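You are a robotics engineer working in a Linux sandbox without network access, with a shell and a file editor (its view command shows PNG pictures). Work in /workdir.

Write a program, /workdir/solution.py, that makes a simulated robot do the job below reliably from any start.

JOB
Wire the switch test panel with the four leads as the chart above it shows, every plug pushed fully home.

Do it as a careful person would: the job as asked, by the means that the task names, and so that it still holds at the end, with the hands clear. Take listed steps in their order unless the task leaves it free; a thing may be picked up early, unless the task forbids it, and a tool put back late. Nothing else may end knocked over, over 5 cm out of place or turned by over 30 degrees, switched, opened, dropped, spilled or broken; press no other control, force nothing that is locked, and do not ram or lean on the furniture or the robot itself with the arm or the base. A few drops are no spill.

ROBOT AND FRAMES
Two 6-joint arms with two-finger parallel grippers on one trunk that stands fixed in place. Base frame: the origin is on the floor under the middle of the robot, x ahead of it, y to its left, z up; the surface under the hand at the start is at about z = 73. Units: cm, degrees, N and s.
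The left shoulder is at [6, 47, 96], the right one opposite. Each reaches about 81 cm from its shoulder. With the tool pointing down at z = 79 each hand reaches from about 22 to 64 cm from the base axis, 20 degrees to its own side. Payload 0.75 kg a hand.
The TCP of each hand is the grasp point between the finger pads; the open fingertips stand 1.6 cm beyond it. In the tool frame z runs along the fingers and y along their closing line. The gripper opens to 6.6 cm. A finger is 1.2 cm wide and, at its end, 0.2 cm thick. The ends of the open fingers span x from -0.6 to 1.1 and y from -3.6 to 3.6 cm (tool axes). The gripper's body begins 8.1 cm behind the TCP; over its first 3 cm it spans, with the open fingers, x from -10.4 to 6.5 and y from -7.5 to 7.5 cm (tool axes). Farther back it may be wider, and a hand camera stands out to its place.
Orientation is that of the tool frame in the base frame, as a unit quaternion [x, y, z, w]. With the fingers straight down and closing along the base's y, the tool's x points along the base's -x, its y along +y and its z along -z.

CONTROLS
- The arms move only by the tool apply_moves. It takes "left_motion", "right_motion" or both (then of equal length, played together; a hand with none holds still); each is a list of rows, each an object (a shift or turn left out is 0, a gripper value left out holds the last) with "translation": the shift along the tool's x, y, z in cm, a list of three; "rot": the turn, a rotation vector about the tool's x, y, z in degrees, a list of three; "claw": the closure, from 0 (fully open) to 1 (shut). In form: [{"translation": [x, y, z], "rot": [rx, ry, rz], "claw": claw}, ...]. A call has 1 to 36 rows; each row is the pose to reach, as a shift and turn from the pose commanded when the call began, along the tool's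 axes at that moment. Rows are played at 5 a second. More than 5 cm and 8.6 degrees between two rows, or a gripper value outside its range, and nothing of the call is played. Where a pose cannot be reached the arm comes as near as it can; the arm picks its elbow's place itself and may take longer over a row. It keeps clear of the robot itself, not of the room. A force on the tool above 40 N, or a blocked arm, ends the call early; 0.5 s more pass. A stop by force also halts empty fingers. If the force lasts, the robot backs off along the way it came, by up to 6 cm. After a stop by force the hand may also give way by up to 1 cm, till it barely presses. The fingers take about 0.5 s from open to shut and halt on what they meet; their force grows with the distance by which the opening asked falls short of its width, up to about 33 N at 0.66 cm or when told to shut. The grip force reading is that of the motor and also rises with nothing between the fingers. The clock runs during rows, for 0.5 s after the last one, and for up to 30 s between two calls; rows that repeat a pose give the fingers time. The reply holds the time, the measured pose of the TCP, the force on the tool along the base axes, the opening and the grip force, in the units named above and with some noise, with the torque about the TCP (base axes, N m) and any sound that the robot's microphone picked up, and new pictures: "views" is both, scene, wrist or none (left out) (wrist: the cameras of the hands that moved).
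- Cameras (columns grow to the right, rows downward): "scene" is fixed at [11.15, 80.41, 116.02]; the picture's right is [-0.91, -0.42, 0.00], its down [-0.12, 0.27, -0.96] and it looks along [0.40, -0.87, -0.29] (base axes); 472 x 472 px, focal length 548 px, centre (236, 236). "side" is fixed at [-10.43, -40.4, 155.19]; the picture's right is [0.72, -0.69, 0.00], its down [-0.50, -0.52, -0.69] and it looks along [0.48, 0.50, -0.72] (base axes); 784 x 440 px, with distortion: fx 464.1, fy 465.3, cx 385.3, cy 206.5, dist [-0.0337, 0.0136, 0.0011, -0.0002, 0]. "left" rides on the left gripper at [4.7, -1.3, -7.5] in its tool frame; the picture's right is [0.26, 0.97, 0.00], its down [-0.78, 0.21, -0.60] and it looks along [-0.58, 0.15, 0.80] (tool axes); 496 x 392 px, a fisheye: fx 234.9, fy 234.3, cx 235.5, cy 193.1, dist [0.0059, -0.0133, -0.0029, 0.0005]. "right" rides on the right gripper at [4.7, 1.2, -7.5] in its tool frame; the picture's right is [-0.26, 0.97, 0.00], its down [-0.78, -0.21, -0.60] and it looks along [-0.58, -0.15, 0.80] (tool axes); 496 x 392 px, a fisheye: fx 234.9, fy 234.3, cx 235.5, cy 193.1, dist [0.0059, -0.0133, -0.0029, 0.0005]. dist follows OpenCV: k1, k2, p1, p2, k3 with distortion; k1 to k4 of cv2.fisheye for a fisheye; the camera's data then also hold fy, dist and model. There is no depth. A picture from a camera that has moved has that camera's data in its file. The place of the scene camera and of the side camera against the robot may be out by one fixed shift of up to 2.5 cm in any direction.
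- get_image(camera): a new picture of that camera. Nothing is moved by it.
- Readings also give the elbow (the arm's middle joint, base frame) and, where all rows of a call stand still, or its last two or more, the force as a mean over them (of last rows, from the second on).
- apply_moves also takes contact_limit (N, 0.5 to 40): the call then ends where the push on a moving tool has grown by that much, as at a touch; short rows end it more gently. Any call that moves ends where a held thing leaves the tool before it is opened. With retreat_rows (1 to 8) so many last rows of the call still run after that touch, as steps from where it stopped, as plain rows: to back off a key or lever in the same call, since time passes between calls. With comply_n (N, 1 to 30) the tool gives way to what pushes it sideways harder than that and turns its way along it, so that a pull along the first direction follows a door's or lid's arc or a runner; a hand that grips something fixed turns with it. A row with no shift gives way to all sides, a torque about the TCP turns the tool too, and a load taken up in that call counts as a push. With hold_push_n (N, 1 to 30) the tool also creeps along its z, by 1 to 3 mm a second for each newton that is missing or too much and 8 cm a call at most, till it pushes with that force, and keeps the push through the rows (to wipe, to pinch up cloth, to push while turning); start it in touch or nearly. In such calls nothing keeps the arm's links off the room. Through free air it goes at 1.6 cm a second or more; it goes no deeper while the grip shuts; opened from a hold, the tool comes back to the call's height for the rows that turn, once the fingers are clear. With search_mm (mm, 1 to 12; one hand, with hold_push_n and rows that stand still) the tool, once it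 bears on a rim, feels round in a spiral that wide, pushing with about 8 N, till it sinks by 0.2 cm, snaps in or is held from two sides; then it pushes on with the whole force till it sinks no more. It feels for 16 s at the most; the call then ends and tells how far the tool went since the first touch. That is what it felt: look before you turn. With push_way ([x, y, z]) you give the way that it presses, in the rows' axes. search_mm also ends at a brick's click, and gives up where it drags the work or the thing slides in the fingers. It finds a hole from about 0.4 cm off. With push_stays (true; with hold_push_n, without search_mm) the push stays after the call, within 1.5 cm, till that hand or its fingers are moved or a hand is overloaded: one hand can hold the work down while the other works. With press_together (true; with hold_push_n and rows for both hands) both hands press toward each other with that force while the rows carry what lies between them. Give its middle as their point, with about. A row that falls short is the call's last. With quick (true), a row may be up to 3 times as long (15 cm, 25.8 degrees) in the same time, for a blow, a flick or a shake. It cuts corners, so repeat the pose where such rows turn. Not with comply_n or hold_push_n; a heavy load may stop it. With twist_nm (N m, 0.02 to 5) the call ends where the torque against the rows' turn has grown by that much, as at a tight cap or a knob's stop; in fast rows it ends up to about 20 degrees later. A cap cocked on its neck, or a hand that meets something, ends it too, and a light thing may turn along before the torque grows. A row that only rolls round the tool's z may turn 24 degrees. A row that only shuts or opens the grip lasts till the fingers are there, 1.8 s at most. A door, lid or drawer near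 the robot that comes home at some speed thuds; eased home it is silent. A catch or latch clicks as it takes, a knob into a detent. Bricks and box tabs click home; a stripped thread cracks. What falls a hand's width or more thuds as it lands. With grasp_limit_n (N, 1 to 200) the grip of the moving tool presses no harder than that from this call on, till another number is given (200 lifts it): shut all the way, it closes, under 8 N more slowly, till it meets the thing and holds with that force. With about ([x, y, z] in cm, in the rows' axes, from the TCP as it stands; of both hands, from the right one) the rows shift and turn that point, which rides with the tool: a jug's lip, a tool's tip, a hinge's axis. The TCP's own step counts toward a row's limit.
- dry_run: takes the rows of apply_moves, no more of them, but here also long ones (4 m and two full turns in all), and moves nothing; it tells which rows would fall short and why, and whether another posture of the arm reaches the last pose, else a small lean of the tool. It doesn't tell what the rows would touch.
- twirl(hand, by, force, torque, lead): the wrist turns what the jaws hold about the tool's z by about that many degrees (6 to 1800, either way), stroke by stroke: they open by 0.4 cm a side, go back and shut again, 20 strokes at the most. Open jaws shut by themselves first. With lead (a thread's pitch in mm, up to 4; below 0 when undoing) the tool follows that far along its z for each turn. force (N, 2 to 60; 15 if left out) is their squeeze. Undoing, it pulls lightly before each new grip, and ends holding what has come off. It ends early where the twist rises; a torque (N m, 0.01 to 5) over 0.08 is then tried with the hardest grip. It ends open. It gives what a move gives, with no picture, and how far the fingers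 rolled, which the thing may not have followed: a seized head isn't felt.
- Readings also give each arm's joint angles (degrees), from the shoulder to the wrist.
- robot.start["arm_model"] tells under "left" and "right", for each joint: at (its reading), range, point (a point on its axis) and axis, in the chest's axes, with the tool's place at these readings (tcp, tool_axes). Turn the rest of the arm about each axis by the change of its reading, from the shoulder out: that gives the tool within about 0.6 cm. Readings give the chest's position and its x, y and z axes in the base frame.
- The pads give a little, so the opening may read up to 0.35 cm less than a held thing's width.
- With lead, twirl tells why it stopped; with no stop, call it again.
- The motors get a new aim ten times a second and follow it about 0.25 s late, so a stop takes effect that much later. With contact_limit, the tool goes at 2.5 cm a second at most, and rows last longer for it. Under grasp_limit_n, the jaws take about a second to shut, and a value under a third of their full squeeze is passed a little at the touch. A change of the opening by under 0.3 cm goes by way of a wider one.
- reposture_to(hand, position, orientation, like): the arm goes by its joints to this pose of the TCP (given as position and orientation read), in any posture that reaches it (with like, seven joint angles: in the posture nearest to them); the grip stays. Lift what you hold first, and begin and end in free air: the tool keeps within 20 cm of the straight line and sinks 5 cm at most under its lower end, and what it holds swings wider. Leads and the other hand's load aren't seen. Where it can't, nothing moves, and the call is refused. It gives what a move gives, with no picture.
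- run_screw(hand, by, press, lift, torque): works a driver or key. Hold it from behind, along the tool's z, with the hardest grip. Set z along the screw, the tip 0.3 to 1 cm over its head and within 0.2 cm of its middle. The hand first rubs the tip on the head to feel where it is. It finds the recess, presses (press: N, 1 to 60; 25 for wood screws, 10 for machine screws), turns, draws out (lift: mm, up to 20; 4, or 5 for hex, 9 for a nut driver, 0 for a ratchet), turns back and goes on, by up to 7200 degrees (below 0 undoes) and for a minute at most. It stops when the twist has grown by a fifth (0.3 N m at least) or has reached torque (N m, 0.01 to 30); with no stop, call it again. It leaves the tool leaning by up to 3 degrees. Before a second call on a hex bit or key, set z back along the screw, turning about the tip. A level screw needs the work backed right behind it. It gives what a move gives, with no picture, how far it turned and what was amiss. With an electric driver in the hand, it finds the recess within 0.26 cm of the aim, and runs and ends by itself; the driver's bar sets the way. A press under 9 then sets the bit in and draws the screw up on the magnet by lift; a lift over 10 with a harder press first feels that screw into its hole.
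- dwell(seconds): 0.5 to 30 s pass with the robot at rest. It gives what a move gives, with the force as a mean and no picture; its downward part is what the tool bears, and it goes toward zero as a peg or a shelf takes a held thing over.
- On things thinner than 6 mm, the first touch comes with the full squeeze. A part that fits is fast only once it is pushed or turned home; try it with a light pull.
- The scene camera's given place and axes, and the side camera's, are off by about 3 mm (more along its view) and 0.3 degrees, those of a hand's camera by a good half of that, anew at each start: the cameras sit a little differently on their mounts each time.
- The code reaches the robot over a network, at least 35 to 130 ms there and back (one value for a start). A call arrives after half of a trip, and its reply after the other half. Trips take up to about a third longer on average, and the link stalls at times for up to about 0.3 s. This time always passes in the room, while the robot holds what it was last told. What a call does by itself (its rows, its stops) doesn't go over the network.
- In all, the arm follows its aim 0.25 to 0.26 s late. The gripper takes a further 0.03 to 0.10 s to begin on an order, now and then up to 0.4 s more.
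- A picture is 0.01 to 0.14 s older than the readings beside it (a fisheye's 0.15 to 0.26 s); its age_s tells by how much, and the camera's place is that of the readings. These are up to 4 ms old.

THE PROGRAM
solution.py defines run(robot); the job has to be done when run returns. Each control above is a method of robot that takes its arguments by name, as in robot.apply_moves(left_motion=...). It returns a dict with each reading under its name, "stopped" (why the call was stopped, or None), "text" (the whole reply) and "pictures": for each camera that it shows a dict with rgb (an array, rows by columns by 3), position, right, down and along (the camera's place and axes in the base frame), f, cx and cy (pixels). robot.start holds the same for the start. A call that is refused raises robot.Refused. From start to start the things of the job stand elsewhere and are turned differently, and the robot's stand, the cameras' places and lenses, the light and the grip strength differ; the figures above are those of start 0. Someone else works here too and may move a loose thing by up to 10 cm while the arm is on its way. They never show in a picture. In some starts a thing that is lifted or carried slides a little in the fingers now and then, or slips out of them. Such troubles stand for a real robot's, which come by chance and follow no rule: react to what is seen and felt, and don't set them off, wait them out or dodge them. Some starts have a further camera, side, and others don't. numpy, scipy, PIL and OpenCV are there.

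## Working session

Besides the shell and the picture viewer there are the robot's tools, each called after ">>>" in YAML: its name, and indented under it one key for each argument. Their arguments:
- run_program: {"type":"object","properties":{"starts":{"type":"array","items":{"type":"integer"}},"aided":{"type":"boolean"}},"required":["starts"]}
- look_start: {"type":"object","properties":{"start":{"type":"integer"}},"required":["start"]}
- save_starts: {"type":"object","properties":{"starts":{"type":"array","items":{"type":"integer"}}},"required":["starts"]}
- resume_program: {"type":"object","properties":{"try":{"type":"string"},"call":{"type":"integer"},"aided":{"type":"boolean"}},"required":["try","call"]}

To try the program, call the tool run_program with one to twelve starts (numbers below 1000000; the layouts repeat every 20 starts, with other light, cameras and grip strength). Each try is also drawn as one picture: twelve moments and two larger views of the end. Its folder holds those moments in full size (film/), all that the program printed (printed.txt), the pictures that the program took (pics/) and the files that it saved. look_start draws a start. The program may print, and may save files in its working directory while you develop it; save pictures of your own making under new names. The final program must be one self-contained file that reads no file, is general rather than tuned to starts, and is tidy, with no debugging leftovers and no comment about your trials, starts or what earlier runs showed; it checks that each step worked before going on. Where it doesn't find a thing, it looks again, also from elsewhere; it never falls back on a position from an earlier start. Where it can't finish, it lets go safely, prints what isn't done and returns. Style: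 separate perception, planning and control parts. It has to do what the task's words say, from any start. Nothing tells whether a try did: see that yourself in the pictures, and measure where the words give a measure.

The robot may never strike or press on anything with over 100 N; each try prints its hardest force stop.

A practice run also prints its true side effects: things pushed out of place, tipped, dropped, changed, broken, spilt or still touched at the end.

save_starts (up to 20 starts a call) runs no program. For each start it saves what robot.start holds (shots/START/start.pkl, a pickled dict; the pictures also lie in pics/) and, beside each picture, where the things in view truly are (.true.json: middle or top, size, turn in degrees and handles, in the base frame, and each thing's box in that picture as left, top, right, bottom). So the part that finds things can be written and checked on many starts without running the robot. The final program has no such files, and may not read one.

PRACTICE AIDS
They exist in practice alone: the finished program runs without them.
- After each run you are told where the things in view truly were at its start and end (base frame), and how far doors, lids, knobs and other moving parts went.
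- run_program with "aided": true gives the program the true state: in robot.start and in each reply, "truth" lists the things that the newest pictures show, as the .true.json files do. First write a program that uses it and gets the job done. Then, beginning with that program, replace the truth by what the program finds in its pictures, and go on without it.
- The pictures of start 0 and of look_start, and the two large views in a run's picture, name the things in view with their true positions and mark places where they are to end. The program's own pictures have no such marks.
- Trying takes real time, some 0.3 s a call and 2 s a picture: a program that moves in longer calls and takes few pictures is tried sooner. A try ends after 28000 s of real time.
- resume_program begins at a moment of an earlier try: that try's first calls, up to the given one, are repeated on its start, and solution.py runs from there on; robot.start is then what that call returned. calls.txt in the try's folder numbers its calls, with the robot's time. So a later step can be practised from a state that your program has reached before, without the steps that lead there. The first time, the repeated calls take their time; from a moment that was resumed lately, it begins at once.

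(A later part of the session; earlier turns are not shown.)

```bash
cd /workdir && ls runs/013_start30 runs/013_start30/film; ls start0/pics; cat runs/013_start30/notes.txt | cut -c1-260 | head -150
```

```text
runs/013_start30:
calls.txt
film
film.png
log.pkl
notes.txt
pics
printed.txt
solution.py

runs/013_start30/film:
00_0s.png
01_39s.png
02_91s.png
03_138s.png
04_201s.png
05_253s.png
06_353s.png
07_439s.png
08_601s.png
09_825s.png
10_916s.png
11_1025s.png
000_left.json
000_left.png
000_right.json
000_right.png
000_scene.json
000_scene.png
000_side.json
000_side.png
[17] SCENE t=101 sim=46 13 views []  red:(-14.8,0.2,0.7,-2|0.96) (-15.0,-6.6,0.7,-2|0.93) yellow:(-11.2,22.6,0.6,-18|0.94) (-9.0,29.0,0.7,-17|0.89) blue:(-8.4,-16.9,0.7,-12|0.96) (-9.8,-23.5,0.7,-12|0.95) black:(-10.8,7.7,0.6,35|0.89) (-6.9,2.1,0.5,35|0.88)
[17] MOVE t=103 yellow [-11.16  22.61] -18 left tilt 40  open 3.2  -> (array([-16.,  12.]), -20)
[18]    plug [-11.07  22.59   0.65] -19.1 0.57 0.81
[18] SETBACK the yellow plug has been moved
[19]   withdraw the yellow plug has been moved
[26] SCENE t=169 sim=100 4 views []  red:(-14.8,0.2,0.7,-2|0.90) (-15.0,-6.7,0.7,-1|0.94) yellow:(-9.0,29.1,0.6,-18|0.91) (-11.2,22.6,0.6,-18|0.89) blue:(-8.4,-16.9,0.7,-11|0.94) (-9.7,-23.6,0.6,-11|0.93) black:(-10.8,7.7,0.5,36|0.89) (-7.0,2.0,0.6,37|0.79)
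[26] MOVE t=171 yellow [-11.15  22.6 ] -18 left tilt 33  open 3.2 FOULED -> (array([-17.5,  28. ]), -60)
[27]    plug [-10.94  22.47   0.77] -18.6 0.66 0.91
[28]    plug [-10.73  22.43   0.88] -18.2 0.83 1.0
[29]    plug [-10.59  22.44   0.92] -17.9 0.73 0.99
[32]    inhand [ 0.14  0.23 -0.66] tip [-9.47 22.23  6.06] true-mid [-0.47 -0.01 -0.14] (-18, 90)
[32]   took 1.21 [-0.01 -0.01  0.75]
[33]    inhand [0.2  0.14 0.37] tip [-16.32  24.94   5.85] true-mid [-0.39  0.12  0.07] (-60, 93)
[42] SCENE t=258 sim=144 4 views []  red:(-14.8,0.2,0.7,-2|0.93) (-15.0,-6.7,0.6,-1|0.93) yellow:(-17.6,28.0,0.7,-59|0.93) (-8.9,29.5,0.6,-49|0.90) blue:(-8.4,-16.9,0.7,-11|0.95) (-9.7,-23.6,0.7,-11|0.94) black:(-10.9,7.8,0.5,37|0.88) (-7.0,2.0,0.6,38|0.81)
[42] MOVE t=259 red [-14.84   0.19] -2 left tilt 40  open 3.2  -> 1
[43]    plug [-14.76   0.23   0.64] -1.2 0.9 1.0
[44]    plug [-14.68   0.26   0.63] -0.7 0.85 1.0
[45]    plug [-14.6    0.31   0.62] -0.7 0.79 0.94
[47]    inhand [ 0.11 -0.02  2.  ] tip [-13.55   0.21   6.12] true-mid [-0.35 -0.07  0.09] (-1, 89)
[47]   took 1.17 [-0.01 -0.16  0.12]
[48]    inhand [ 0.09 -0.01  2.  ] tip [-3.42 15.35  6.93] true-mid [-0.38 -0.05  0.05] (0, 90)
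[49]    inhand [0.08 0.05 0.85] tip [-1.44 15.3   5.07] true-mid [-0.36 -0.01  0.09] (0, 90)
[51]    inhand [0.07 0.07 0.71] tip [-0.74 15.53  4.89] true-mid [-0.26 -0.03 -0.05] (1, 90)
[52]    inhand [0.07 0.08 0.67] tip [-0.49 15.6   4.86] true-mid [-0.31  0.   -0.03] (1, 90)
[53]    inhand [0.07 0.09 0.39] tip [-0.47 15.51  4.86] true-mid [-0.33 -0.09  0.07] (1, 90)
[54]    inhand [0.08 0.08 0.58] tip [-0.46 15.51  4.99] true-mid [-0.24  0.    0.03] (1, 89)
[54]    lined -1.41/-.17/.01 -.97/-.08/.07 -.63/.04/-.18 -.54/.11/-.14 -.52/-.05/-.08 -.45/.04/-.01
[70]    ! ['heard: snap']
[71]    pushed -.35/-.04/.07 -.21/-.10/.14 -.11/-.04/-.01 .09/.09/.07 .21/-.01/.05 .41/-.02/.01 .64/.01/-.01 .92/.01/-.04 1.01/.01/-.04 1.12/-.02/-.09 1.16/-.01/-.14 1.25/-.01/-.14 1.30/-.01/-.15 1.34/-.02/-.17 1.55/-.05/-.17 1.68/-.03/-.14 1.72/-.05/-.16
[71]   PUSH True roll 0.0 q [ 34.  27. 121. -99.  23. 129.]
[80] SCENE t=391 sim=204 4 views [1]  red:(-14.3,-5.4,0.7,-67|0.92) yellow:(-17.6,28.0,0.8,-59|0.94) (-8.9,29.5,0.6,-50|0.87) blue:(-8.4,-16.9,0.7,-11|0.95) (-9.7,-23.6,0.6,-11|0.92) black:(-10.8,7.8,0.5,36|0.88) (-7.0,2.0,0.5,38|0.79)
[80] MOVE t=395 red [-14.3   -5.41] -67 left tilt 40  open 3.2 FOULED -> 0
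[81]    plug [-14.3   -5.51   0.77] -67.6 0.91 1.0
[82]    plug [-14.34  -5.58   0.74] -67.3 0.91 1.0
[83]    plug [-14.34  -5.64   0.71] -66.5 0.8 0.95
[85]    inhand [0.24 0.02 1.49] tip [-13.99  -6.78   6.21] true-mid [-0.04  0.29  0.01] (-68, 90)
[85]   took 1.18 [-0.05 -0.23  0.41]
[86]    inhand [0.17 0.04 1.64] tip [-3.08 25.63  6.74] true-mid [-0.22 -0.03  0.05] (0, 92)
[87]    inhand [0.18 0.08 1.11] tip [-1.21 25.07  5.12] true-mid [-0.19 -0.05  0.02] (0, 92)
[89]    inhand [0.18 0.11 0.6 ] tip [-0.7  24.96  5.04] true-mid [-0.1  -0.04  0.02] (0, 92)
[90]    inhand [0.18 0.13 0.18] tip [-0.42 24.94  5.06] true-mid [-0.19 -0.02  0.02] (0, 92)
[90]    lined -1.17/.05/.09 -.97/-.02/-.04 -.58/-.09/.03 -.52/-.03/.03
[104]    ! ['heard: snap']
[105]    pushed -.23/-.01/-.01 -.06/-.00/.02 .12/-.01/.04 .25/-.04/.05 .43/.00/-.01 .55/.00/-.05 .65/-.01/-.08 .79/-.03/-.04 .96/-.01/-.04 1.02/-.03/-.02 1.11/-.01/-.04 1.21/-.03/-.05 1.43/-.04/.02 1.48/-.03/.02 1.61/-.00/-.01
[105]   PUSH True roll -15.0 q [ 12.  23. 134.  -8. -21.  28.]
[114] SCENE t=513 sim=264 4 views [0, 1]  yellow:(-17.6,28.0,0.8,-59|0.93) (-8.9,29.5,0.6,-49|0.86) blue:(-8.3,-16.9,0.6,-11|0.95) (-9.7,-23.6,0.6,-11|0.92) black:(-10.8,7.8,0.5,38|0.88) (-7.0,2.0,0.6,37|0.80)
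[114] MOVE t=514 black [-7.01  2.03] 37 left tilt 40  open 3.2  -> (array([-16., -18.]), -40)
[115]    plug [-7.15  2.04  0.64] 38.6 0.45 0.86
[116]    plug [-7.27  2.02  0.66] 37.5 0.47 0.88
[117]    plug [-7.28  2.03  0.63] 37.9 0.47 0.89
[119]    inhand [0.13 0.06 2.91] tip [-6.4   2.62  6.37] true-mid [ 0.23  0.06 -0.12] (39, 90)
[119]   took 1.19 [ 0.04 -0.03  0.21]
[120]    inhand [0.19 0.05 2.26] tip [-13.74 -19.88   5.36] true-mid [ 0.18 -0.12 -0.08] (-39, 90)
[129] SCENE t=597 sim=306 4 views [0, 1]  yellow:(-17.6,28.0,0.8,-59|0.94) (-8.9,29.5,0.6,-50|0.86) blue:(-8.3,-16.9,0.7,-11|0.95) (-9.7,-23.6,0.6,-11|0.95) black:(-15.5,-18.0,0.6,-53|0.90) (-10.8,7.6,0.5,43|0.90)
[129] MOVE t=598 blue [ -8.35 -16.9 ] -11 left tilt 40  open 3.2  -> 3
[130]    plug [ -8.4  -16.85   0.71] -11.0 0.9 0.99
[131]    plug [ -8.33 -16.85   0.62] -10.8 0.77 1.0
[132]    plug [ -8.34 -16.8    0.62] -10.9 0.72 0.95
[134]    inhand [ 0.14 -0.14  1.34] tip [ -7.3  -17.01   6.09] true-mid [-0.25 -0.04  0.14] (-12, 90)
[134]   took 1.19 [-0.09 -0.15 -0.2 ]
[135]    inhand [ 0.18 -0.12  1.64] tip [-3.06  4.32  7.14] true-mid [-0.24 -0.09  0.05] (0, 92)
[136]    inhand [ 0.15 -0.07  0.9 ] tip [-1.19  4.52  5.17] true-mid [-0.21 -0.01 -0.02] (0, 93)
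[138]    inhand [ 0.15 -0.03  0.27] tip [-0.56  4.53  5.06] true-mid [-0.14 -0.02  0.01] (0, 92)
[138]    lined -1.14/.02/.12 -.80/.10/.04 -.49/.03/-.00
[153]    ! ['heard: snap']
[154]    pushed -.45/.07/.01 -.26/.03/-.09 -.07/-.03/-.02 .06/.02/-.01 .23/-.02/.02 .41/.03/-.05 .53/-.01/-.09 .69/.01/-.11 .86/-.00/-.08 .96/-.01/-.10 .99/-.04/-.10 1.03/-.03/-.09 1.07/-.04/-.09 1.14/-.02/-.10 1.45/-.02/.13 1.53/-.05/.09
[154]   PUSH True roll 0.0 q [ 47.  35. 104. -72.  31. 110.]
[163] SCENE t=730 sim=364 4 views [0, 1, 3]  yellow:(-17.6,28.0,0.8,-59|0.94) (-8.9,29.5,0.6,-50|0.87) blue:(-9.8,-20.7,0.6,-69|0.93) black:(-10.8,7.6,0.5,36|0.89) (-12.5,-10.5,0.6,-36|0.80)
[163] MOVE t=731 blue [ -9.84 -20.69] -69 left tilt 46  open 3.2  -> 5
[164]    plug [ -9.9  -20.71   0.64] -69.8 0.9 1.0
[165]    plug [ -9.9  -20.78   0.6 ] -69.2 0.69 0.97
[166]    plug [ -9.86 -20.8    0.58] -68.5 0.61 0.79
[168]    inhand [ 0.09 -0.03  1.79] tip [ -9.3  -21.51   5.89] true-mid [-0.11  0.29  0.11] (-69, 89)
[168]   took 1.18 [ 0.05 -0.07 -0.01]
[169]    inhand [ 0.15 -0.02  0.48] tip [-3.17 -9.85  6.66] true-mid [-0.33 -0.07  0.06] (0, 92)
[170]    inhand [ 0.11 -0.    0.33] tip [-1.66 -9.73  4.75] true-mid [-0.24 -0.06  0.01] (1, 91)
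[174]    inhand [ 0.11  0.08 -1.22] tip [ -0.39 -10.15   5.15] true-mid [-0.31 -0.03  0.08] (1, 91)
[175]    inhand [ 0.11  0.13 -2.3 ] tip [ -0.25 -10.26   5.33] true-mid [-0.35  0.06 -0.12] (0, 91)
[176]    inhand [ 0.08  0.03 -0.1 ] tip [-0.62 -9.81  4.45] true-mid [-0.39  0.01  0.14] (0, 89)
[177]    inhand [ 0.14  0.01 -0.1 ] tip [-0.47 -9.73  5.41] true-mid [-0.33 -0.16 -0.35] (0, 91)
[178]    inhand [ 0.13  0.02 -0.09] tip [-0.35 -9.95  5.14] true-mid [-0.35  0.05 -0.27] (0, 91)
[178]    lined -1.64/.28/-.31 -1.54/.12/-.31 -1.26/.09/-.14 -.87/-.11/.05 -.42/-.17/.09 -.27/-.14/.13 -.63/.14/-.25 -.45/.09/.00 -.38/.23/.13
[189]    pushed -.26/.04/-.18 -.08/.02/-.16 -.01/.01/-.12 .21/.08/-.04 .29/.01/-.02 .36/-.00/-.06 .37/-.06/-.07 .38/-.08/-.07 .39/-.10/-.08 .40/-.09/-.09 .41/-.12/-.12
[189]   PUSH False roll 0.0 q [ 59.  52.  71. 124. -47. -82.]
[191]    inhand [ 0.1   0.06 -1.27] tip [-1.54 -9.63  4.58] true-mid [-0.26 -0.04  0.1 ] (1, 92)
[194]    inhand [ 0.03  0.12 -1.65] tip [ -0.67 -10.04   5.74] true-mid [-0.13  0.04 -0.53] (1, 91)
[195]    inhand [-0.01  0.14 -1.6 ] tip [-0.46 -9.99  4.66] true-mid [-0.14 -0.01 -0.26] (1, 91)
[196]    poor fix in 0 38 3
[196]    inhand [ 0.03  0.09 -1.05] tip [-0.44 -9.81  4.38] true-mid [-0.26  0.02 -0.24] (1, 91)
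[197]    inhand [ 0.06  0.08 -0.93] tip [-0.39 -9.77  4.9 ] true-mid [-0.22 -0.21 -0.14] (1, 91)
[198]    inhand [ 0.08  0.1  -1.57] tip [ -0.27 -10.25   5.58] true-mid [-0.23 -0.13 -0.53] (1, 92)
[199]    poor fix in 0 36 2
[199]    inhand [ 0.1   0.11 -2.15] tip [ -0.37 -10.1    4.86] true-mid [-0.33 -0.1  -0.3 ] (1, 92)
[200]    inhand [ 0.06  0.09 -1.39] tip [ -0.57 -10.03   4.85] true-mid [-0.23 -0.06 -0.26] (1, 91)
[200]    lined -1.49/.30/-.10 -1.36/.06/-.10 -.91/-.08/-.02 -.50/.03/.09 -.42/.01/-.04 -.57/.19/-.55 -.39/-.05/.06 -.31/-.13/.10 -.40/-.05/.12 -.48/-.09/-.09
[212]    pushed -.50/.04/-.13 -.34/.16/-.13 -.23/.08/.01 -.01/-.01/.12 .05/-.09/-.00 .26/.07/-.01 .28/.03/.01 .33/.01/.01 .33/-.04/-.02 .34/-.06/-.02 .35/-.08/-.04 .38/-.08/-.04
[212]   PUSH False roll 0.0 q [ 59.  52.  71. 125. -47. -82.]
[214]    inhand [ 0.02  0.17 -3.59] tip [-1.46 -9.91  5.06] true-mid [-0.24 -0.07 -0.55] (1, 94)
[217]    inhand [ 0.01  0.19 -3.92] tip [-0.89 -9.95  4.84] true-mid [-0.11  0.05 -0.66] (1, 91)
[218]    inhand [ 0.02  0.19 -3.92] tip [-0.68 -9.92  4.66] true-mid [-0.12  0.04 -0.58] (1, 91)
[219]    inhand [-0.03  0.21 -3.83] tip [-0.43 -9.99  4.69] true-mid [-0.17  0.02 -0.54] (1, 91)
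[219]    lined -1.47/.17/-.21 -1.30/-.22/-.10 -.93/.06/-.13 -.81/.13/-.05 -.66/-.02/-.08 -.46/.02/-.04
[229]    pushed -.32/-.01/-.12 -.15/.09/-.10 .03/-.00/.02 .16/.04/.00 .17/-.11/-.10 .17/-.12/-.11 .18/-.12/-.12 .20/-.15/-.15 .21/-.20/-.25 .21/-.17/-.28
[229]   PUSH False roll 0.0 q [ 58.  53.  69. 130. -46. -89.]
[231]    inhand [ 0.01  0.18 -3.72] tip [-1.26 -9.89  5.01] true-mid [-0.24 -0.01 -0.54] (1, 91)
[234]    inhand [-0.01  0.2  -3.99] tip [ -0.51 -10.02   5.25] true-mid [-0.19  0.02 -0.58] (0, 91)
[234]    lined -1.29/.09/-.22 -1.07/-.06/-.14 -.71/-.07/.04 -.45/-.01/.01
[245]    pushed -.46/-.01/-.15 -.24/.14/-.13 -.12/-.09/-.00 .05/-.05/.04 .07/-.06/.05 .16/-.01/.07 .17/-.02/.06 .18/-.03/.06 .19/-.03/.06 .21/-.04/.06 .22/-.06/.03
[245]   PUSH False roll 0.0 q [ 58.  52.  70. 130. -46. -88.]
[247]    inhand [ 0.03  0.18 -4.66] tip [-1.28 -9.82  4.9 ] true-mid [-0.22  0.01 -0.49] (0, 92)
[250]    inhand [ 0.02  0.2  -4.27] tip [-0.83 -9.82  5.02] true-mid [-0.17 -0.   -0.59] (0, 90)
[251]    inhand [ 0.03  0.2  -4.46] tip [-0.39 -9.75  4.95] true-mid [-0.01  0.06 -0.48] (1, 91)
[251]    lined -1.36/-.05/-.09 -1.11/-.22/-.15 -.97/.08/-.25 -.74/.01/-.06 -.31/.13/.07
[260]    pushed -.30/-.08/-.12 -.16/.07/-.15 -.04/.05/-.07 .05/.01/.01 .06/-.01/-.02 .04/-.06/-.03 .05/-.08/-.04 .05/-.10/-.05 .06/-.10/-.05
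[260]   PUSH False roll 0.0 q [ 58.  51.  71. 130. -46. -88.]
[262]    inhand [ 0.02  0.19 -4.3 ] tip [ -1.32 -10.09   5.1 ] true-mid [-0.18  0.01 -0.5 ] (1, 92)
[266]    inhand [ 0.02  0.2  -4.34] tip [ -0.56 -10.21   4.97] true-mid [-0.14  0.03 -0.52] (1, 91)
[266]    lined -1.51/.02/.06 -1.21/.11/-.02 -1.02/.05/-.13 -.67/-.08/-.03 -.45/.02/.02
[277]    pushed -.50/.06/-.02 -.26/.09/.01 -.18/-.09/-.09 -.02/-.17/-.04 .13/-.04/-.08 .12/-.04/-.10 .13/-.04/-.13 .14/-.04/-.13 .15/-.05/-.13 .15/-.05/-.13 .16/-.05/-.13
[277]   PUSH False roll 0.0 q [ 58.  53.  69. 131. -47. -89.]
[279]    inhand [ 0.01  0.19 -4.5 ] tip [-1.23 -9.93  4.57] true-mid [-0.27 -0.07 -0.57] (0, 92)
[281]    inhand [-0.    0.21 -4.96] tip [ -0.8  -10.13   4.4 ] true-mid [-0.1   0.1  -0.61] (0, 91)
[282]    inhand [ 0.    0.2  -4.83] tip [-0.57 -9.89  4.36] true-mid [-0.03 -0.03 -0.42] (0, 90)
[283]    inhand [ 0.01  0.21 -4.51] tip [ -0.21 -10.07   4.73] true-mid [-0.19  0.07 -0.77] (0, 91)
[284]    inhand [ 0.01  0.21 -4.5 ] tip [ -0.15 -10.02   4.52] true-mid [-0.25  0.02 -0.66] (0, 91)
[284]    lined -1.32/.06/-.05 -.99/-.29/-.08 -.73/-.02/-.24 -.44/-.08/-.05 -.41/.02/-.08 -.18/-.05/.07
[293]    pushed -.09/-.04/-.14 .02/.03/-.18 .14/.13/-.20 .26/.06/-.04 .26/-.03/.04 .26/-.05/.05 .27/-.05/.05 .27/-.08/.01 .28/-.09/.01
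[293]   PUSH False roll 0.0 q [ 58.  52.  70. 131. -45. -88.]
[295]    inhand [ 0.01  0.19 -4.15] tip [-1.35 -9.89  5.31] true-mid [-0.25 -0.01 -0.54] (0, 91)
[298]    inhand [ 0.    0.2  -4.55] tip [ -0.71 -10.03   5.37] true-mid [-0.09  0.03 -0.6 ] (0, 91)
[299]    inhand [-0.01  0.21 -4.4 ] tip [ -0.5  -10.09   5.35] true-mid [-0.2  -0.02 -0.69] (0, 91)
[300]    inhand [-0.01  0.19 -4.1 ] tip [-0.48 -9.92  5.14] true-mid [-0.22  0.13 -0.62] (1, 90)
[301]    inhand [ 0.    0.19 -4.14] tip [-0.49 -9.8   5.22] true-mid [-0.31 -0.1  -0.58] (0, 91)
[302]    inhand [-0.02  0.2  -4.23] tip [-0.52 -9.93  5.49] true-mid [-0.08 -0.15 -0.44] (1, 91)
[302]    lined -1.33/.13/-.06 -1.17/.06/.02 -.91/.01/-.06 -.63/.03/-.09 -.55/-.17/-.17 -.50/.18/-.21 -.60/.04/-.22 -.36/.01/.17
[318]    ! ['heard: snap']
[319]    pushed -.30/.04/.13 -.15/.02/.06 .03/-.03/-.08 .18/.06/-.08 .24/.01/-.05 .25/.01/-.08 .27/-.00/-.08 .45/.12/-.10 .64/.12/-.10 .91/.10/-.11 .96/.11/-.11 1.00/.12/-.09 1.03/.11/-.09 1.09/.14/-.10 1.15/.09/-.08 1.42/.10/-.09 1.54/.11/-.08
[319]   PUSH True roll 0.0 q [ 57.  53.  66. 132. -47. -91.]
[328] SCENE t=1218 sim=550 4 views [0, 1, 3, 5]  yellow:(-17.7,28.0,0.9,-59|0.94) (-8.9,29.5,0.6,-49|0.86) black:(-10.9,7.6,0.5,22|0.87) (-11.1,-5.8,0.6,-16|0.79)
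[328] MOVE t=1218 black [-11.08  -5.78] -16 left tilt 40  open 2.5  -> 6
[329]    plug [-10.99  -5.74   0.66] -15.7 0.82 0.97
[330]    plug [-10.86  -5.41   0.83] -15.9 0.45 0.95
[331]    plug [-10.85  -5.37   0.87] -15.3 0.34 0.52
[334]    inhand [0.19 0.37 3.16] tip [-9.57 -5.04  6.36] true-mid [-0.34 -0.11 -0.63] (-15, 89)
[334]   took 1.17 [-0.19 -0.19  1.49]
[335]    inhand [0.17 0.38 0.21] tip [ -3.38 -15.07   6.43] true-mid [ 0.07 -0.01 -0.08] (0, 95)
[336]    inhand [ 0.45  0.34 -2.23] tip [ -1.06 -15.67   5.06] true-mid [-0.15 -0.01 -0.03] (0, 92)
[338]    inhand [  0.03   1.06 -12.91] tip [ -1.   -15.45   6.07] true-mid [ 0.35 -0.2  -0.26] (0, 90)
[339]    inhand [ 0.43  0.37 -2.93] tip [ -0.09 -15.38   4.2 ] true-mid [-0.25  0.06 -0.22] (1, 80)
[340]    inhand [0.09 0.05 0.74] tip [ -0.77 -15.31   4.34] true-mid [ 0.16 -0.31  0.47] (1, 89)
```

View /workdir/start0/pics/000_side.png

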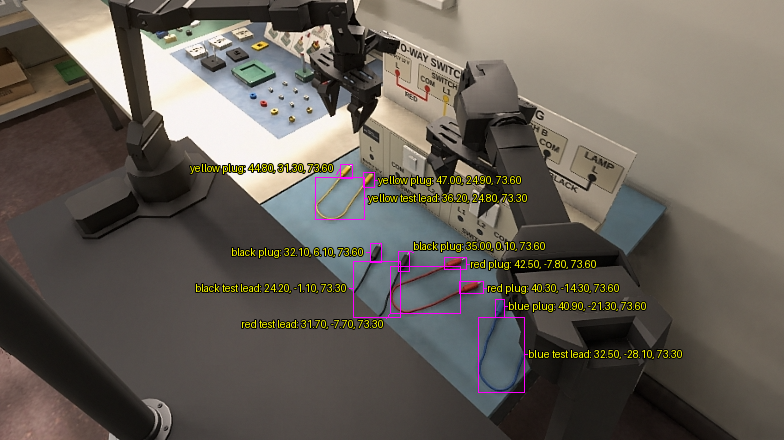

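View /workdir/runs/013_start30/film.png

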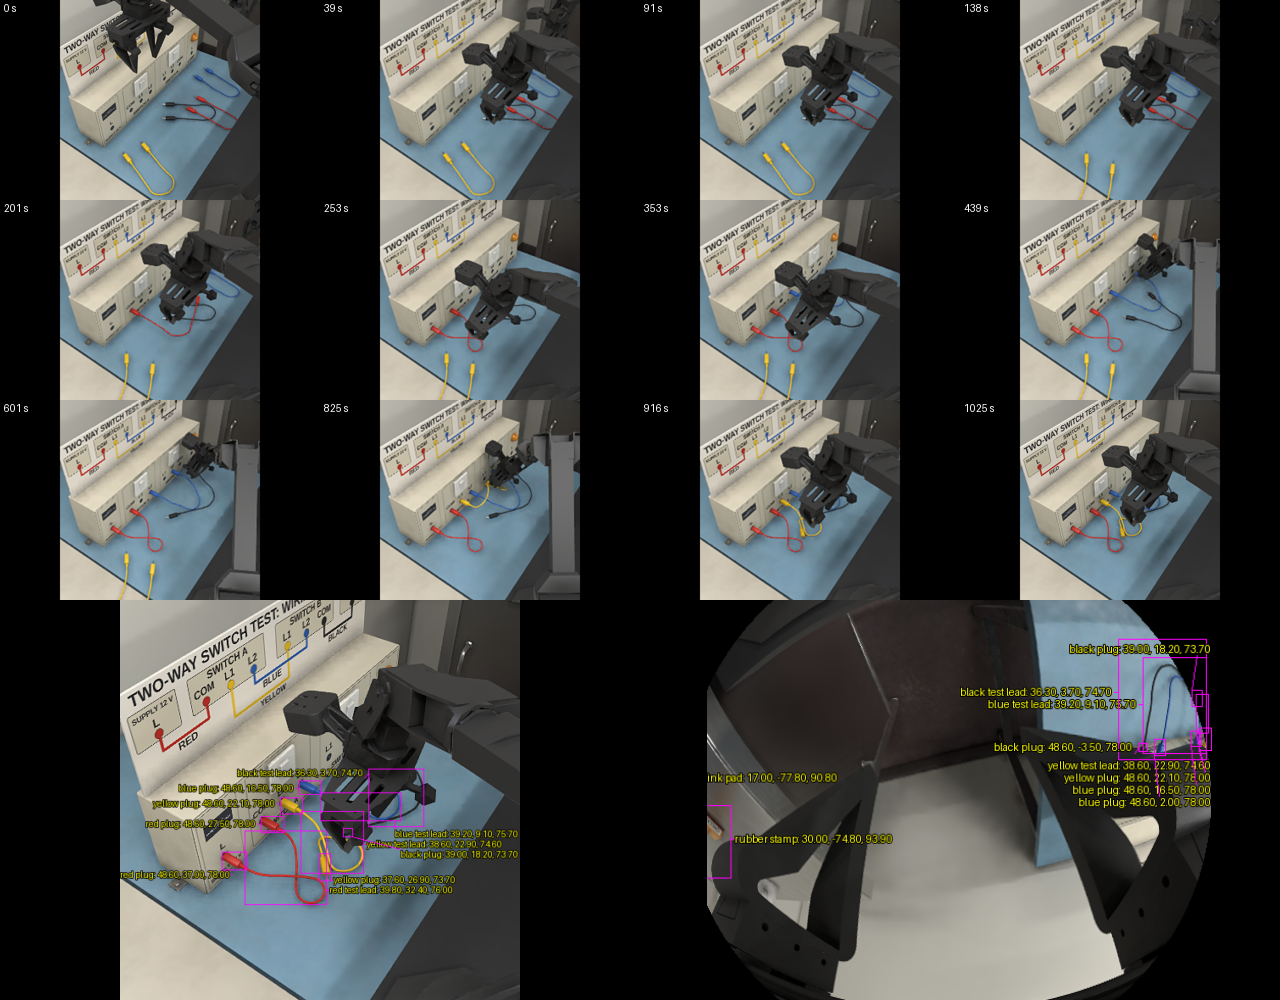

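```bash
cd /workdir && for r in 013_start30 013_start31 013_start32 013_start33; do echo == $r; grep -E "SCENE|MOVE|SETBACK|PUSH True|AGAIN|withdraw|END" runs/$r/notes.txt | sed -e 's/array//' | cut -c1-250 | grep -v PUSH; done | head -120
```

```text
== 013_start30
[17] SCENE t=101 sim=46 13 views []  red:(-14.8,0.2,0.7,-2|0.96) (-15.0,-6.6,0.7,-2|0.93) yellow:(-11.2,22.6,0.6,-18|0.94) (-9.0,29.0,0.7,-17|0.89) blue:(-8.4,-16.9,0.7,-12|0.96) (-9.8,-23.5,0.7,-12|0.95) black:(-10.8,7.7,0.6,35|0.89) (-6.9,2.1,0.5,3
[17] MOVE t=103 yellow [-11.16  22.61] -18 left tilt 40  open 3.2  -> (([-16.,  12.]), -20)
[18] SETBACK the yellow plug has been moved
[19]   withdraw the yellow plug has been moved
[26] SCENE t=169 sim=100 4 views []  red:(-14.8,0.2,0.7,-2|0.90) (-15.0,-6.7,0.7,-1|0.94) yellow:(-9.0,29.1,0.6,-18|0.91) (-11.2,22.6,0.6,-18|0.89) blue:(-8.4,-16.9,0.7,-11|0.94) (-9.7,-23.6,0.6,-11|0.93) black:(-10.8,7.7,0.5,36|0.89) (-7.0,2.0,0.6,3
[26] MOVE t=171 yellow [-11.15  22.6 ] -18 left tilt 33  open 3.2 FOULED -> (([-17.5,  28. ]), -60)
[42] SCENE t=258 sim=144 4 views []  red:(-14.8,0.2,0.7,-2|0.93) (-15.0,-6.7,0.6,-1|0.93) yellow:(-17.6,28.0,0.7,-59|0.93) (-8.9,29.5,0.6,-49|0.90) blue:(-8.4,-16.9,0.7,-11|0.95) (-9.7,-23.6,0.7,-11|0.94) black:(-10.9,7.8,0.5,37|0.88) (-7.0,2.0,0.6,3
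[42] MOVE t=259 red [-14.84   0.19] -2 left tilt 40  open 3.2  -> 1
[80] SCENE t=391 sim=204 4 views [1]  red:(-14.3,-5.4,0.7,-67|0.92) yellow:(-17.6,28.0,0.8,-59|0.94) (-8.9,29.5,0.6,-50|0.87) blue:(-8.4,-16.9,0.7,-11|0.95) (-9.7,-23.6,0.6,-11|0.92) black:(-10.8,7.8,0.5,36|0.88) (-7.0,2.0,0.5,38|0.79)
[80] MOVE t=395 red [-14.3   -5.41] -67 left tilt 40  open 3.2 FOULED -> 0
[114] SCENE t=513 sim=264 4 views [0, 1]  yellow:(-17.6,28.0,0.8,-59|0.93) (-8.9,29.5,0.6,-49|0.86) blue:(-8.3,-16.9,0.6,-11|0.95) (-9.7,-23.6,0.6,-11|0.92) black:(-10.8,7.8,0.5,38|0.88) (-7.0,2.0,0.6,37|0.80)
[114] MOVE t=514 black [-7.01  2.03] 37 left tilt 40  open 3.2  -> (([-16., -18.]), -40)
[129] SCENE t=597 sim=306 4 views [0, 1]  yellow:(-17.6,28.0,0.8,-59|0.94) (-8.9,29.5,0.6,-50|0.86) blue:(-8.3,-16.9,0.7,-11|0.95) (-9.7,-23.6,0.6,-11|0.95) black:(-15.5,-18.0,0.6,-53|0.90) (-10.8,7.6,0.5,43|0.90)
[129] MOVE t=598 blue [ -8.35 -16.9 ] -11 left tilt 40  open 3.2  -> 3
[163] SCENE t=730 sim=364 4 views [0, 1, 3]  yellow:(-17.6,28.0,0.8,-59|0.94) (-8.9,29.5,0.6,-50|0.87) blue:(-9.8,-20.7,0.6,-69|0.93) black:(-10.8,7.6,0.5,36|0.89) (-12.5,-10.5,0.6,-36|0.80)
[163] MOVE t=731 blue [ -9.84 -20.69] -69 left tilt 46  open 3.2  -> 5
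[328] SCENE t=1218 sim=550 4 views [0, 1, 3, 5]  yellow:(-17.7,28.0,0.9,-59|0.94) (-8.9,29.5,0.6,-49|0.86) black:(-10.9,7.6,0.5,22|0.87) (-11.1,-5.8,0.6,-16|0.79)
[328] MOVE t=1218 black [-11.08  -5.78] -16 left tilt 40  open 2.5  -> 6
[393] SCENE t=1464 sim=645 4 views [0, 1, 3, 5, 6]  yellow:(-17.7,28.0,0.9,-59|0.94) (-8.9,29.5,0.6,-50|0.87) black:(-11.1,6.1,0.5,57|0.87)
[393] MOVE t=1468 yellow [-8.87 29.47] -50 left tilt 40  open 3.2  -> 2
[428] SCENE t=1578 sim=707 4 views [0, 1, 2, 3, 5, 6]  yellow:(-16.0,20.8,0.7,88|0.94) black:(-11.0,6.1,0.5,56|0.71)
[428] MOVE t=1581 yellow [-16.04  20.83] 88 left tilt 40  open 3.2 FOULED -> 4
[551] SETBACK the yellow plug didn't go in
[562] SCENE t=1990 sim=879 4 views [0, 1, 2, 3, 5, 6]  yellow:(-15.8,17.6,0.7,95|0.96) black:(-11.1,6.1,0.5,57|0.77)
[562] MOVE t=1995 yellow [-15.77  17.63] 95 left tilt 40  open 3.2 FOULED -> 4
[564] SETBACK the yellow plug is no longer where it was
[565]   withdraw the yellow plug is no longer where it was
[572] SCENE t=2056 sim=925 4 views [0, 1, 2, 3, 5, 6]  yellow:(-12.3,14.7,0.7,132|0.84) black:(-11.2,6.2,0.7,57|0.83)
[572] MOVE none
[588] SCENE t=2126 sim=973 12 views [0, 1, 2, 3, 5, 6]  yellow:(-12.3,14.7,0.8,131|0.84) black:(-11.0,6.1,0.6,57|0.87)
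[588] MOVE none
[604] SCENE t=2200 sim=1024 12 views [0, 1, 2, 3, 5, 6]  yellow:(-12.3,14.7,0.8,131|0.84) black:(-11.0,6.1,0.6,58|0.86)
[604] MOVE none
[604] END t=2205
== 013_start31
[8] SCENE t=50 sim=21 6 views []  red:(-6.7,-10.5,0.6,7|0.93) (-5.9,-17.2,0.6,6|0.92) yellow:(-9.0,23.6,0.7,-12|0.95) (-7.4,30.3,0.7,-13|0.94) blue:(-18.9,-22.4,0.9,-0|0.92) (-18.7,-15.6,0.8,-1|0.88) black:(-13.2,8.4,0.6,-14|0.95) (-11.5,15.0,0.6,-14
[8] MOVE t=51 black [-13.15   8.4 ] -14 left tilt 40  open 3.2  -> (([-20.5,  -6. ]), -40)
[23] SCENE t=128 sim=65 4 views []  red:(-6.7,-10.5,0.7,7|0.90) (-5.9,-17.2,0.6,6|0.91) yellow:(-9.0,23.7,0.7,-13|0.94) (-7.4,30.3,0.7,-13|0.92) blue:(-18.8,-22.4,0.8,-0|0.90) (-18.7,-15.6,0.8,-1|0.87) black:(-20.4,-5.9,0.7,-56|0.97) (-11.5,14.5,0.6,
[23] MOVE t=130 yellow [-9.   23.65] -13 left tilt 40  open 3.2  -> 2
[59] SCENE t=264 sim=126 4 views [2]  red:(-6.7,-10.5,0.7,7|0.91) (-5.9,-17.2,0.6,6|0.91) yellow:(-7.2,28.9,0.7,50|0.93) blue:(-18.8,-22.4,0.8,-0|0.88) (-18.8,-15.6,0.9,-1|0.90) black:(-20.4,-5.9,0.7,-57|0.97) (-11.5,14.5,0.6,18|0.88)
[59] MOVE t=264 yellow [-7.22 28.89] 50 left tilt 40  open 3.2  -> 4
[94] SCENE t=380 sim=185 4 views [2, 4]  red:(-6.7,-10.5,0.7,7|0.91) (-5.9,-17.2,0.6,6|0.92) blue:(-18.8,-22.4,0.8,-1|0.89) (-18.8,-15.6,0.9,-1|0.90) black:(-20.4,-5.9,0.6,-57|0.97) (-11.5,14.5,0.6,18|0.92)
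[94] MOVE t=381 black [-11.51  14.49] 18 left tilt 40  open 3.2  -> (([-20.5,   2. ]), 0)
[109] SCENE t=453 sim=223 4 views [2, 4]  red:(-6.7,-10.5,0.7,7|0.91) (-5.9,-17.2,0.6,6|0.91) blue:(-18.8,-22.4,0.8,-0|0.89) (-18.7,-15.7,0.7,-0|0.87) black:(-20.4,1.9,0.6,-2|0.89) (-20.7,-6.0,0.6,-15|0.89)
[109] MOVE t=454 red [ -6.71 -10.52] 7 right tilt 40  open 3.2  -> (([-19.,  10.]), 80)
[124] SCENE t=538 sim=269 4 views [2, 4]  red:(-18.7,9.9,0.8,82|0.92) (-5.9,-16.6,0.6,-41|0.92) blue:(-16.8,-8.6,0.8,13|0.93) (-18.7,-22.3,0.9,-13|0.90) black:(-20.8,-6.0,0.6,-14|0.67) (-20.4,1.9,0.7,-3|0.67)
[124] MOVE t=539 red [-18.71   9.93] 82 left tilt 40  open 2.5  -> 1
[160] SCENE t=699 sim=337 4 views [1, 2, 4]  red:(-9.9,-10.4,0.7,-59|0.93) blue:(-14.4,2.4,0.7,31|0.94) (-18.4,-22.0,0.8,-46|0.91) black:(-20.2,0.4,0.6,26|0.70) (-20.4,2.1,0.7,-3|0.68)
[160] MOVE t=699 red [ -9.85 -10.44] -59 left tilt 46  open 3.2  -> 0
[205] SCENE t=922 sim=438 12 views [0, 1, 2, 4]  blue:(-20.7,-9.3,0.9,-77|0.97) (-12.7,18.0,0.8,35|0.69) black:(-20.0,0.2,0.2,20|0.60) (-20.4,2.2,0.7,-2|0.58)
[205] MOVE t=924 blue [-20.69  -9.31] -77 left tilt 46  open 3.2  -> 3
[267] SCENE t=1122 sim=539 4 views [0, 1, 2, 3, 4]  blue:(-11.9,19.2,0.8,33|0.73) black:(-20.3,0.1,0.2,18|0.70) (-20.4,2.2,0.7,-2|0.68)
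[267] MOVE none
[283] SCENE t=1206 sim=589 12 views [0, 1, 2, 3, 4] {2: 0.26811652764483296} blue:(-11.9,19.2,0.8,32|0.76) black:(-21.1,-0.3,0.2,12|0.66) (-20.4,2.2,0.7,-2|0.61)
[283] AGAIN ('yellow', 2)
[315] SCENE t=1333 sim=662 12 views [0, 1, 2, 3, 4] {2: 0.26197675854328006} blue:(-11.9,19.2,0.9,32|0.76) black:(-20.7,-0.2,0.2,14|0.68) (-36.7,-14.5,0.6,-89|0.60)
[315] AGAIN ('yellow', 2)
[348] SCENE t=1462 sim=735 12 views [0, 1, 2, 3, 4]  blue:(-11.9,19.2,0.8,32|0.75) black:(-20.9,-0.3,0.2,13|0.68) (-20.3,2.2,0.7,-2|0.58)
[348] MOVE t=1469 black [-20.86  -0.27] 13 right tilt 46  open 1.9  -> 6
[405] SCENE t=1626 sim=826 4 views [0, 1, 2, 3, 4, 6]  blue:(-11.8,19.2,0.8,33|0.73) black:(-19.0,1.9,0.6,70|0.96)
[405] MOVE t=1626 black [-19.04   1.93] 70 right tilt 40  open 3.2  -> 7
[443] SCENE t=1763 sim=894 4 views [0, 1, 2, 3, 4, 6, 7]  blue:(-11.8,19.2,0.8,35|0.74)
[443] MOVE none
[459] SCENE t=1841 sim=942 12 views [0, 1, 2, 3, 4, 6, 7] {2: 0.26564994226299965} blue:(-11.8,19.2,0.8,34|0.76)
[459] MOVE none
[475] SCENE t=1916 sim=990 12 views [0, 1, 2, 3, 4, 6, 7]  blue:(-11.9,19.2,0.9,34|0.76)
[475] MOVE none
[475] END t=1922
== 013_start32
[8] SCENE t=49 sim=21 6 views []  red:(-7.4,-15.8,0.6,19|0.90) (-9.6,-9.5,0.6,20|0.90) yellow:(-7.4,21.0,0.6,-19|0.88) (-5.1,27.5,0.6,-18|0.85) blue:(-11.9,-30.1,0.8,-26|0.96) (-8.9,-24.2,0.7,-26|0.95) black:(-12.1,11.3,0.5,16|0.90) (-10.2,4.7,0.5,15
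[8] MOVE t=51 yellow [-7.42 21.03] -19 left tilt 40  open 3.2  -> (([-19.,   6.]), -60)
[25] SCENE t=130 sim=68 4 views []  red:(-7.5,-15.8,0.6,19|0.88) (-9.6,-9.5,0.6,20|0.90) yellow:(-18.8,5.6,0.5,-69|0.97) (-5.3,26.8,0.6,16|0.86) blue:(-11.9,-30.1,0.8,-26|0.94) (-8.9,-24.2,0.7,-27|0.91) black:(-12.1,11.3,0.6,17|0.89) (-10.3,4.7,0.5,1
[25] MOVE t=131 yellow [-5.3  26.83] 16 left tilt 40  open 3.2  -> (([-7., 28.]), 0)
[40] SCENE t=216 sim=111 4 views []  red:(-7.5,-15.8,0.6,20|0.88) (-9.6,-9.6,0.6,20|0.88) yellow:(-18.6,5.9,0.5,-76|0.96) (-7.2,27.9,0.6,12|0.85) blue:(-11.8,-30.1,0.8,-26|0.93) (-8.9,-24.2,0.6,-27|0.93) black:(-12.1,11.3,0.5,16|0.91) (-10.3,4.7,0.5,
[40] MOVE t=218 red [-9.62 -9.55] 20 right tilt 40  open 3.2  -> (([-8.5, -2. ]), 0)
[55] SCENE t=292 sim=149 4 views []  red:(-7.4,-15.3,0.6,-20|0.85) (-8.7,-1.7,0.7,8|0.79) yellow:(-18.6,5.9,0.5,-76|0.96) (-7.2,27.9,0.6,12|0.86) blue:(-11.9,-30.1,0.8,-26|0.93) (-8.9,-24.2,0.7,-27|0.93) black:(-12.2,11.3,0.5,16|0.90) (-10.3,4.7,0.5,
[55] MOVE t=293 red [-8.68 -1.68] 8 left tilt 40  open 3.2  -> 0
[94] SCENE t=433 sim=209 4 views [0]  red:(-16.4,1.1,0.5,-78|0.87) yellow:(-6.9,27.9,0.6,11|0.82) (-16.7,7.3,0.7,-69|0.79) blue:(-11.9,-30.1,0.7,-26|0.95) (-8.9,-24.2,0.6,-26|0.93) black:(-12.1,11.3,0.5,15|0.91) (-10.3,4.7,0.5,16|0.84)
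[94] MOVE t=436 red [-16.41   1.07] -78 left tilt 40  open 3.2 FOULED -> 1
[131] SCENE t=560 sim=276 4 views [0, 1]  yellow:(-7.2,27.9,0.7,13|0.85) (-16.7,7.3,0.7,-66|0.95) blue:(-11.8,-30.1,0.7,-26|0.95) (-8.9,-24.2,0.7,-26|0.94) black:(-12.1,11.3,0.5,15|0.90) (-10.3,4.8,0.5,15|0.85)
[131] MOVE t=561 blue [ -8.89 -24.23] -26 right tilt 40  open 3.2  -> (([ -7., -10.]), 0)
[146] SCENE t=632 sim=313 4 views [0, 1]  yellow:(-7.2,27.9,0.7,13|0.85) (-16.7,7.3,0.7,-66|0.95) blue:(-11.6,-29.7,0.8,-48|0.96) (-7.0,-10.1,0.7,11|0.92) black:(-12.2,11.3,0.5,16|0.90) (-10.3,4.8,0.5,14|0.84)
[146] MOVE t=633 black [-10.25   4.76] 14 right tilt 40  open 3.2  -> 6
[184] SCENE t=761 sim=371 4 views [0, 1, 6]  yellow:(-13.1,4.7,0.7,-53|0.96) (-7.2,27.7,0.7,24|0.87) blue:(-11.6,-29.7,0.7,-48|0.96) (-7.0,-10.1,0.6,11|0.81) black:(-13.2,11.7,0.5,75|0.92)
[184] MOVE t=761 black [-13.22  11.7 ] 75 right tilt 46  open 3.2  -> 7
[223] SCENE t=947 sim=448 4 views [0, 1, 6, 7]  yellow:(-20.0,-17.4,0.6,-160|0.96) (-14.7,3.1,0.6,132|0.81) blue:(-11.6,-29.7,0.7,-47|0.95) (-7.1,-10.1,0.6,12|0.92)
[223] MOVE t=948 yellow [-20.04 -17.35] -160 right tilt 40  open 3.2  -> 2
[261] SCENE t=1088 sim=521 4 views [0, 1, 2, 6, 7]  yellow:(-15.1,14.1,0.6,118|0.92) blue:(-11.6,-29.7,0.8,-48|0.95) (-7.9,-9.0,0.6,27|0.92)
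[261] MOVE t=1090 blue [-11.64 -29.73] -48 right tilt 40  open 3.2  -> 5
[300] SCENE t=1221 sim=589 4 views [0, 1, 2, 5, 6, 7]  yellow:(-15.1,14.2,0.5,118|0.92) blue:(-3.7,-7.7,0.7,-21|0.83)
[300] MOVE t=1223 blue [-3.75 -7.75] -21 left tilt 46  open 3.2  -> 3
[444] SETBACK the blue plug didn't go in
[449]   withdraw the blue plug didn't go in
[456] SCENE t=1798 sim=794 4 views [0, 1, 2, 5, 6, 7]  yellow:(-15.4,14.8,0.6,129|0.92) blue:(-3.0,-8.0,0.7,-14|0.83)
[456] MOVE none
[472] SCENE t=1875 sim=842 12 views [0, 1, 2, 5, 6, 7]  yellow:(-15.5,14.8,0.7,129|0.95) blue:(-3.0,-8.0,0.7,-15|0.82)
[472] MOVE none
[488] SCENE t=1943 sim=888 12 views [0, 1, 2, 5, 6, 7]  yellow:(-15.5,14.8,0.7,129|0.94) blue:(-2.9,-8.0,0.7,-14|0.82)
[488] MOVE none
[488] END t=1946
== 013_start33
[8] SCENE t=51 sim=21 6 views []  red:(-15.6,-6.4,0.6,-3|0.91) (-15.2,0.2,0.5,-3|0.91) yellow:(-14.1,17.3,0.6,-40|0.91) (-9.7,22.5,0.6,-39|0.82) blue:(-5.7,-17.7,0.7,-17|0.89) (-3.6,-11.2,0.6,-17|0.82) black:(-7.2,14.8,0.5,21|0.87) (-4.7,8.4,0.5,19|0
[8] MOVE t=52 blue [ -5.73 -17.72] -17 right tilt 40  open 3.2  -> (([ -7., -28.]), -20)
[23] SCENE t=131 sim=66 4 views []  red:(-15.6,-6.4,0.6,-3|0.91) (-15.2,0.1,0.5,-3|0.92) yellow:(-14.1,17.3,0.6,-40|0.92) (-9.7,22.5,0.6,-39|0.82) blue:(-6.9,-27.9,0.6,-25|0.92) (-3.6,-11.6,0.7,15|0.85) black:(-7.2,14.8,0.5,20|0.86) (-4.8,8.4,0.5,19|
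[23] MOVE t=133 black [-4.77  8.39] 19 left tilt 40  open 3.2  -> (([-22., -12.]), -80)
[38] SCENE t=225 sim=111 4 views []  red:(-15.6,-6.4,0.6,-3|0.92) (-15.3,0.2,0.6,-3|0.89) yellow:(-14.1,17.3,0.6,-40|0.92) (-9.7,22.5,0.7,-39|0.81) blue:(-6.8,-27.9,0.5,-26|0.87) (-3.6,-11.6,0.7,14|0.84) black:(-21.9,-11.9,0.4,-82|0.91) (-7.5,13.1,0.
[38] MOVE t=226 black [-21.92 -11.94] -82 right tilt 40  open 3.2  -> 6
[215] SETBACK the black plug didn't go in
[226] SCENE t=766 sim=320 4 views []  red:(-15.6,-6.4,0.6,-2|0.92) (-15.2,0.1,0.5,-2|0.93) yellow:(-14.1,17.3,0.6,-40|0.92) (-9.7,22.5,0.7,-39|0.81) blue:(-6.9,-27.9,0.6,-25|0.92) (-3.6,-11.6,0.7,15|0.84) black:(-21.8,-11.7,0.6,-70|0.88) (-11.7,6.2,0
[226] MOVE t=767 black [-21.8  -11.68] -70 right tilt 33  open 3.2  -> 6
[265] SCENE t=907 sim=382 4 views [6]  red:(-15.6,-6.4,0.6,-2|0.90) (-13.9,-1.5,0.6,-5|0.89) yellow:(-14.1,17.3,0.6,-40|0.92) (-9.7,22.5,0.7,-39|0.80) blue:(-6.8,-27.9,0.6,-26|0.88) (-3.6,-11.6,0.7,15|0.82) black:(-11.8,5.4,0.5,51|0.87)
[265] MOVE t=907 black [-11.8    5.39] 51 right tilt 40  open 3.2  -> 7
[301] SCENE t=1025 sim=443 4 views [6, 7]  red:(-15.6,-6.4,0.6,-2|0.93) (-14.0,-1.8,0.6,-6|0.90) yellow:(-14.1,17.3,0.6,-40|0.91) (-9.7,22.5,0.6,-39|0.81) blue:(-6.8,-27.9,0.6,-28|0.87) (-3.6,-11.6,0.7,15|0.85)
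[301] MOVE t=1027 red [-13.96  -1.77] -6 left tilt 40  open 3.2  -> (([-17.5,  10. ]), 0)
[316] SCENE t=1097 sim=482 4 views [6, 7]  red:(-15.7,-5.8,0.6,-27|0.90) (-17.4,9.9,0.5,16|0.89) yellow:(-14.1,17.3,0.6,-40|0.92) (-9.7,22.5,0.7,-39|0.83) blue:(-6.8,-27.9,0.6,-28|0.88) (-3.6,-11.6,0.7,15|0.84)
[316] MOVE t=1097 yellow [-14.09  17.27] -40 left tilt 40  open 3.2  -> 4
[345] SETBACK the left arm was stopped: stopped in row 1 (left hand): the force on the tool passed its limit at 40 N (the readings are from after the stop); the commanded pose is now the measured one
[348]   withdraw the left arm was stopped: stopped in row 1 (left hand): the force on the tool passed its limit at 40 N (the readings are from after the stop); the commanded pose is now the measured one
[365] SCENE t=1278 sim=571 12 views [6, 7]  red:(-16.9,9.6,0.6,21|0.94) (-15.6,-5.8,0.6,-26|0.93) yellow:(-9.9,17.5,0.6,66|0.94) blue:(-7.0,-27.9,0.7,-28|0.92) (-3.6,-11.6,0.7,15|0.85)
```

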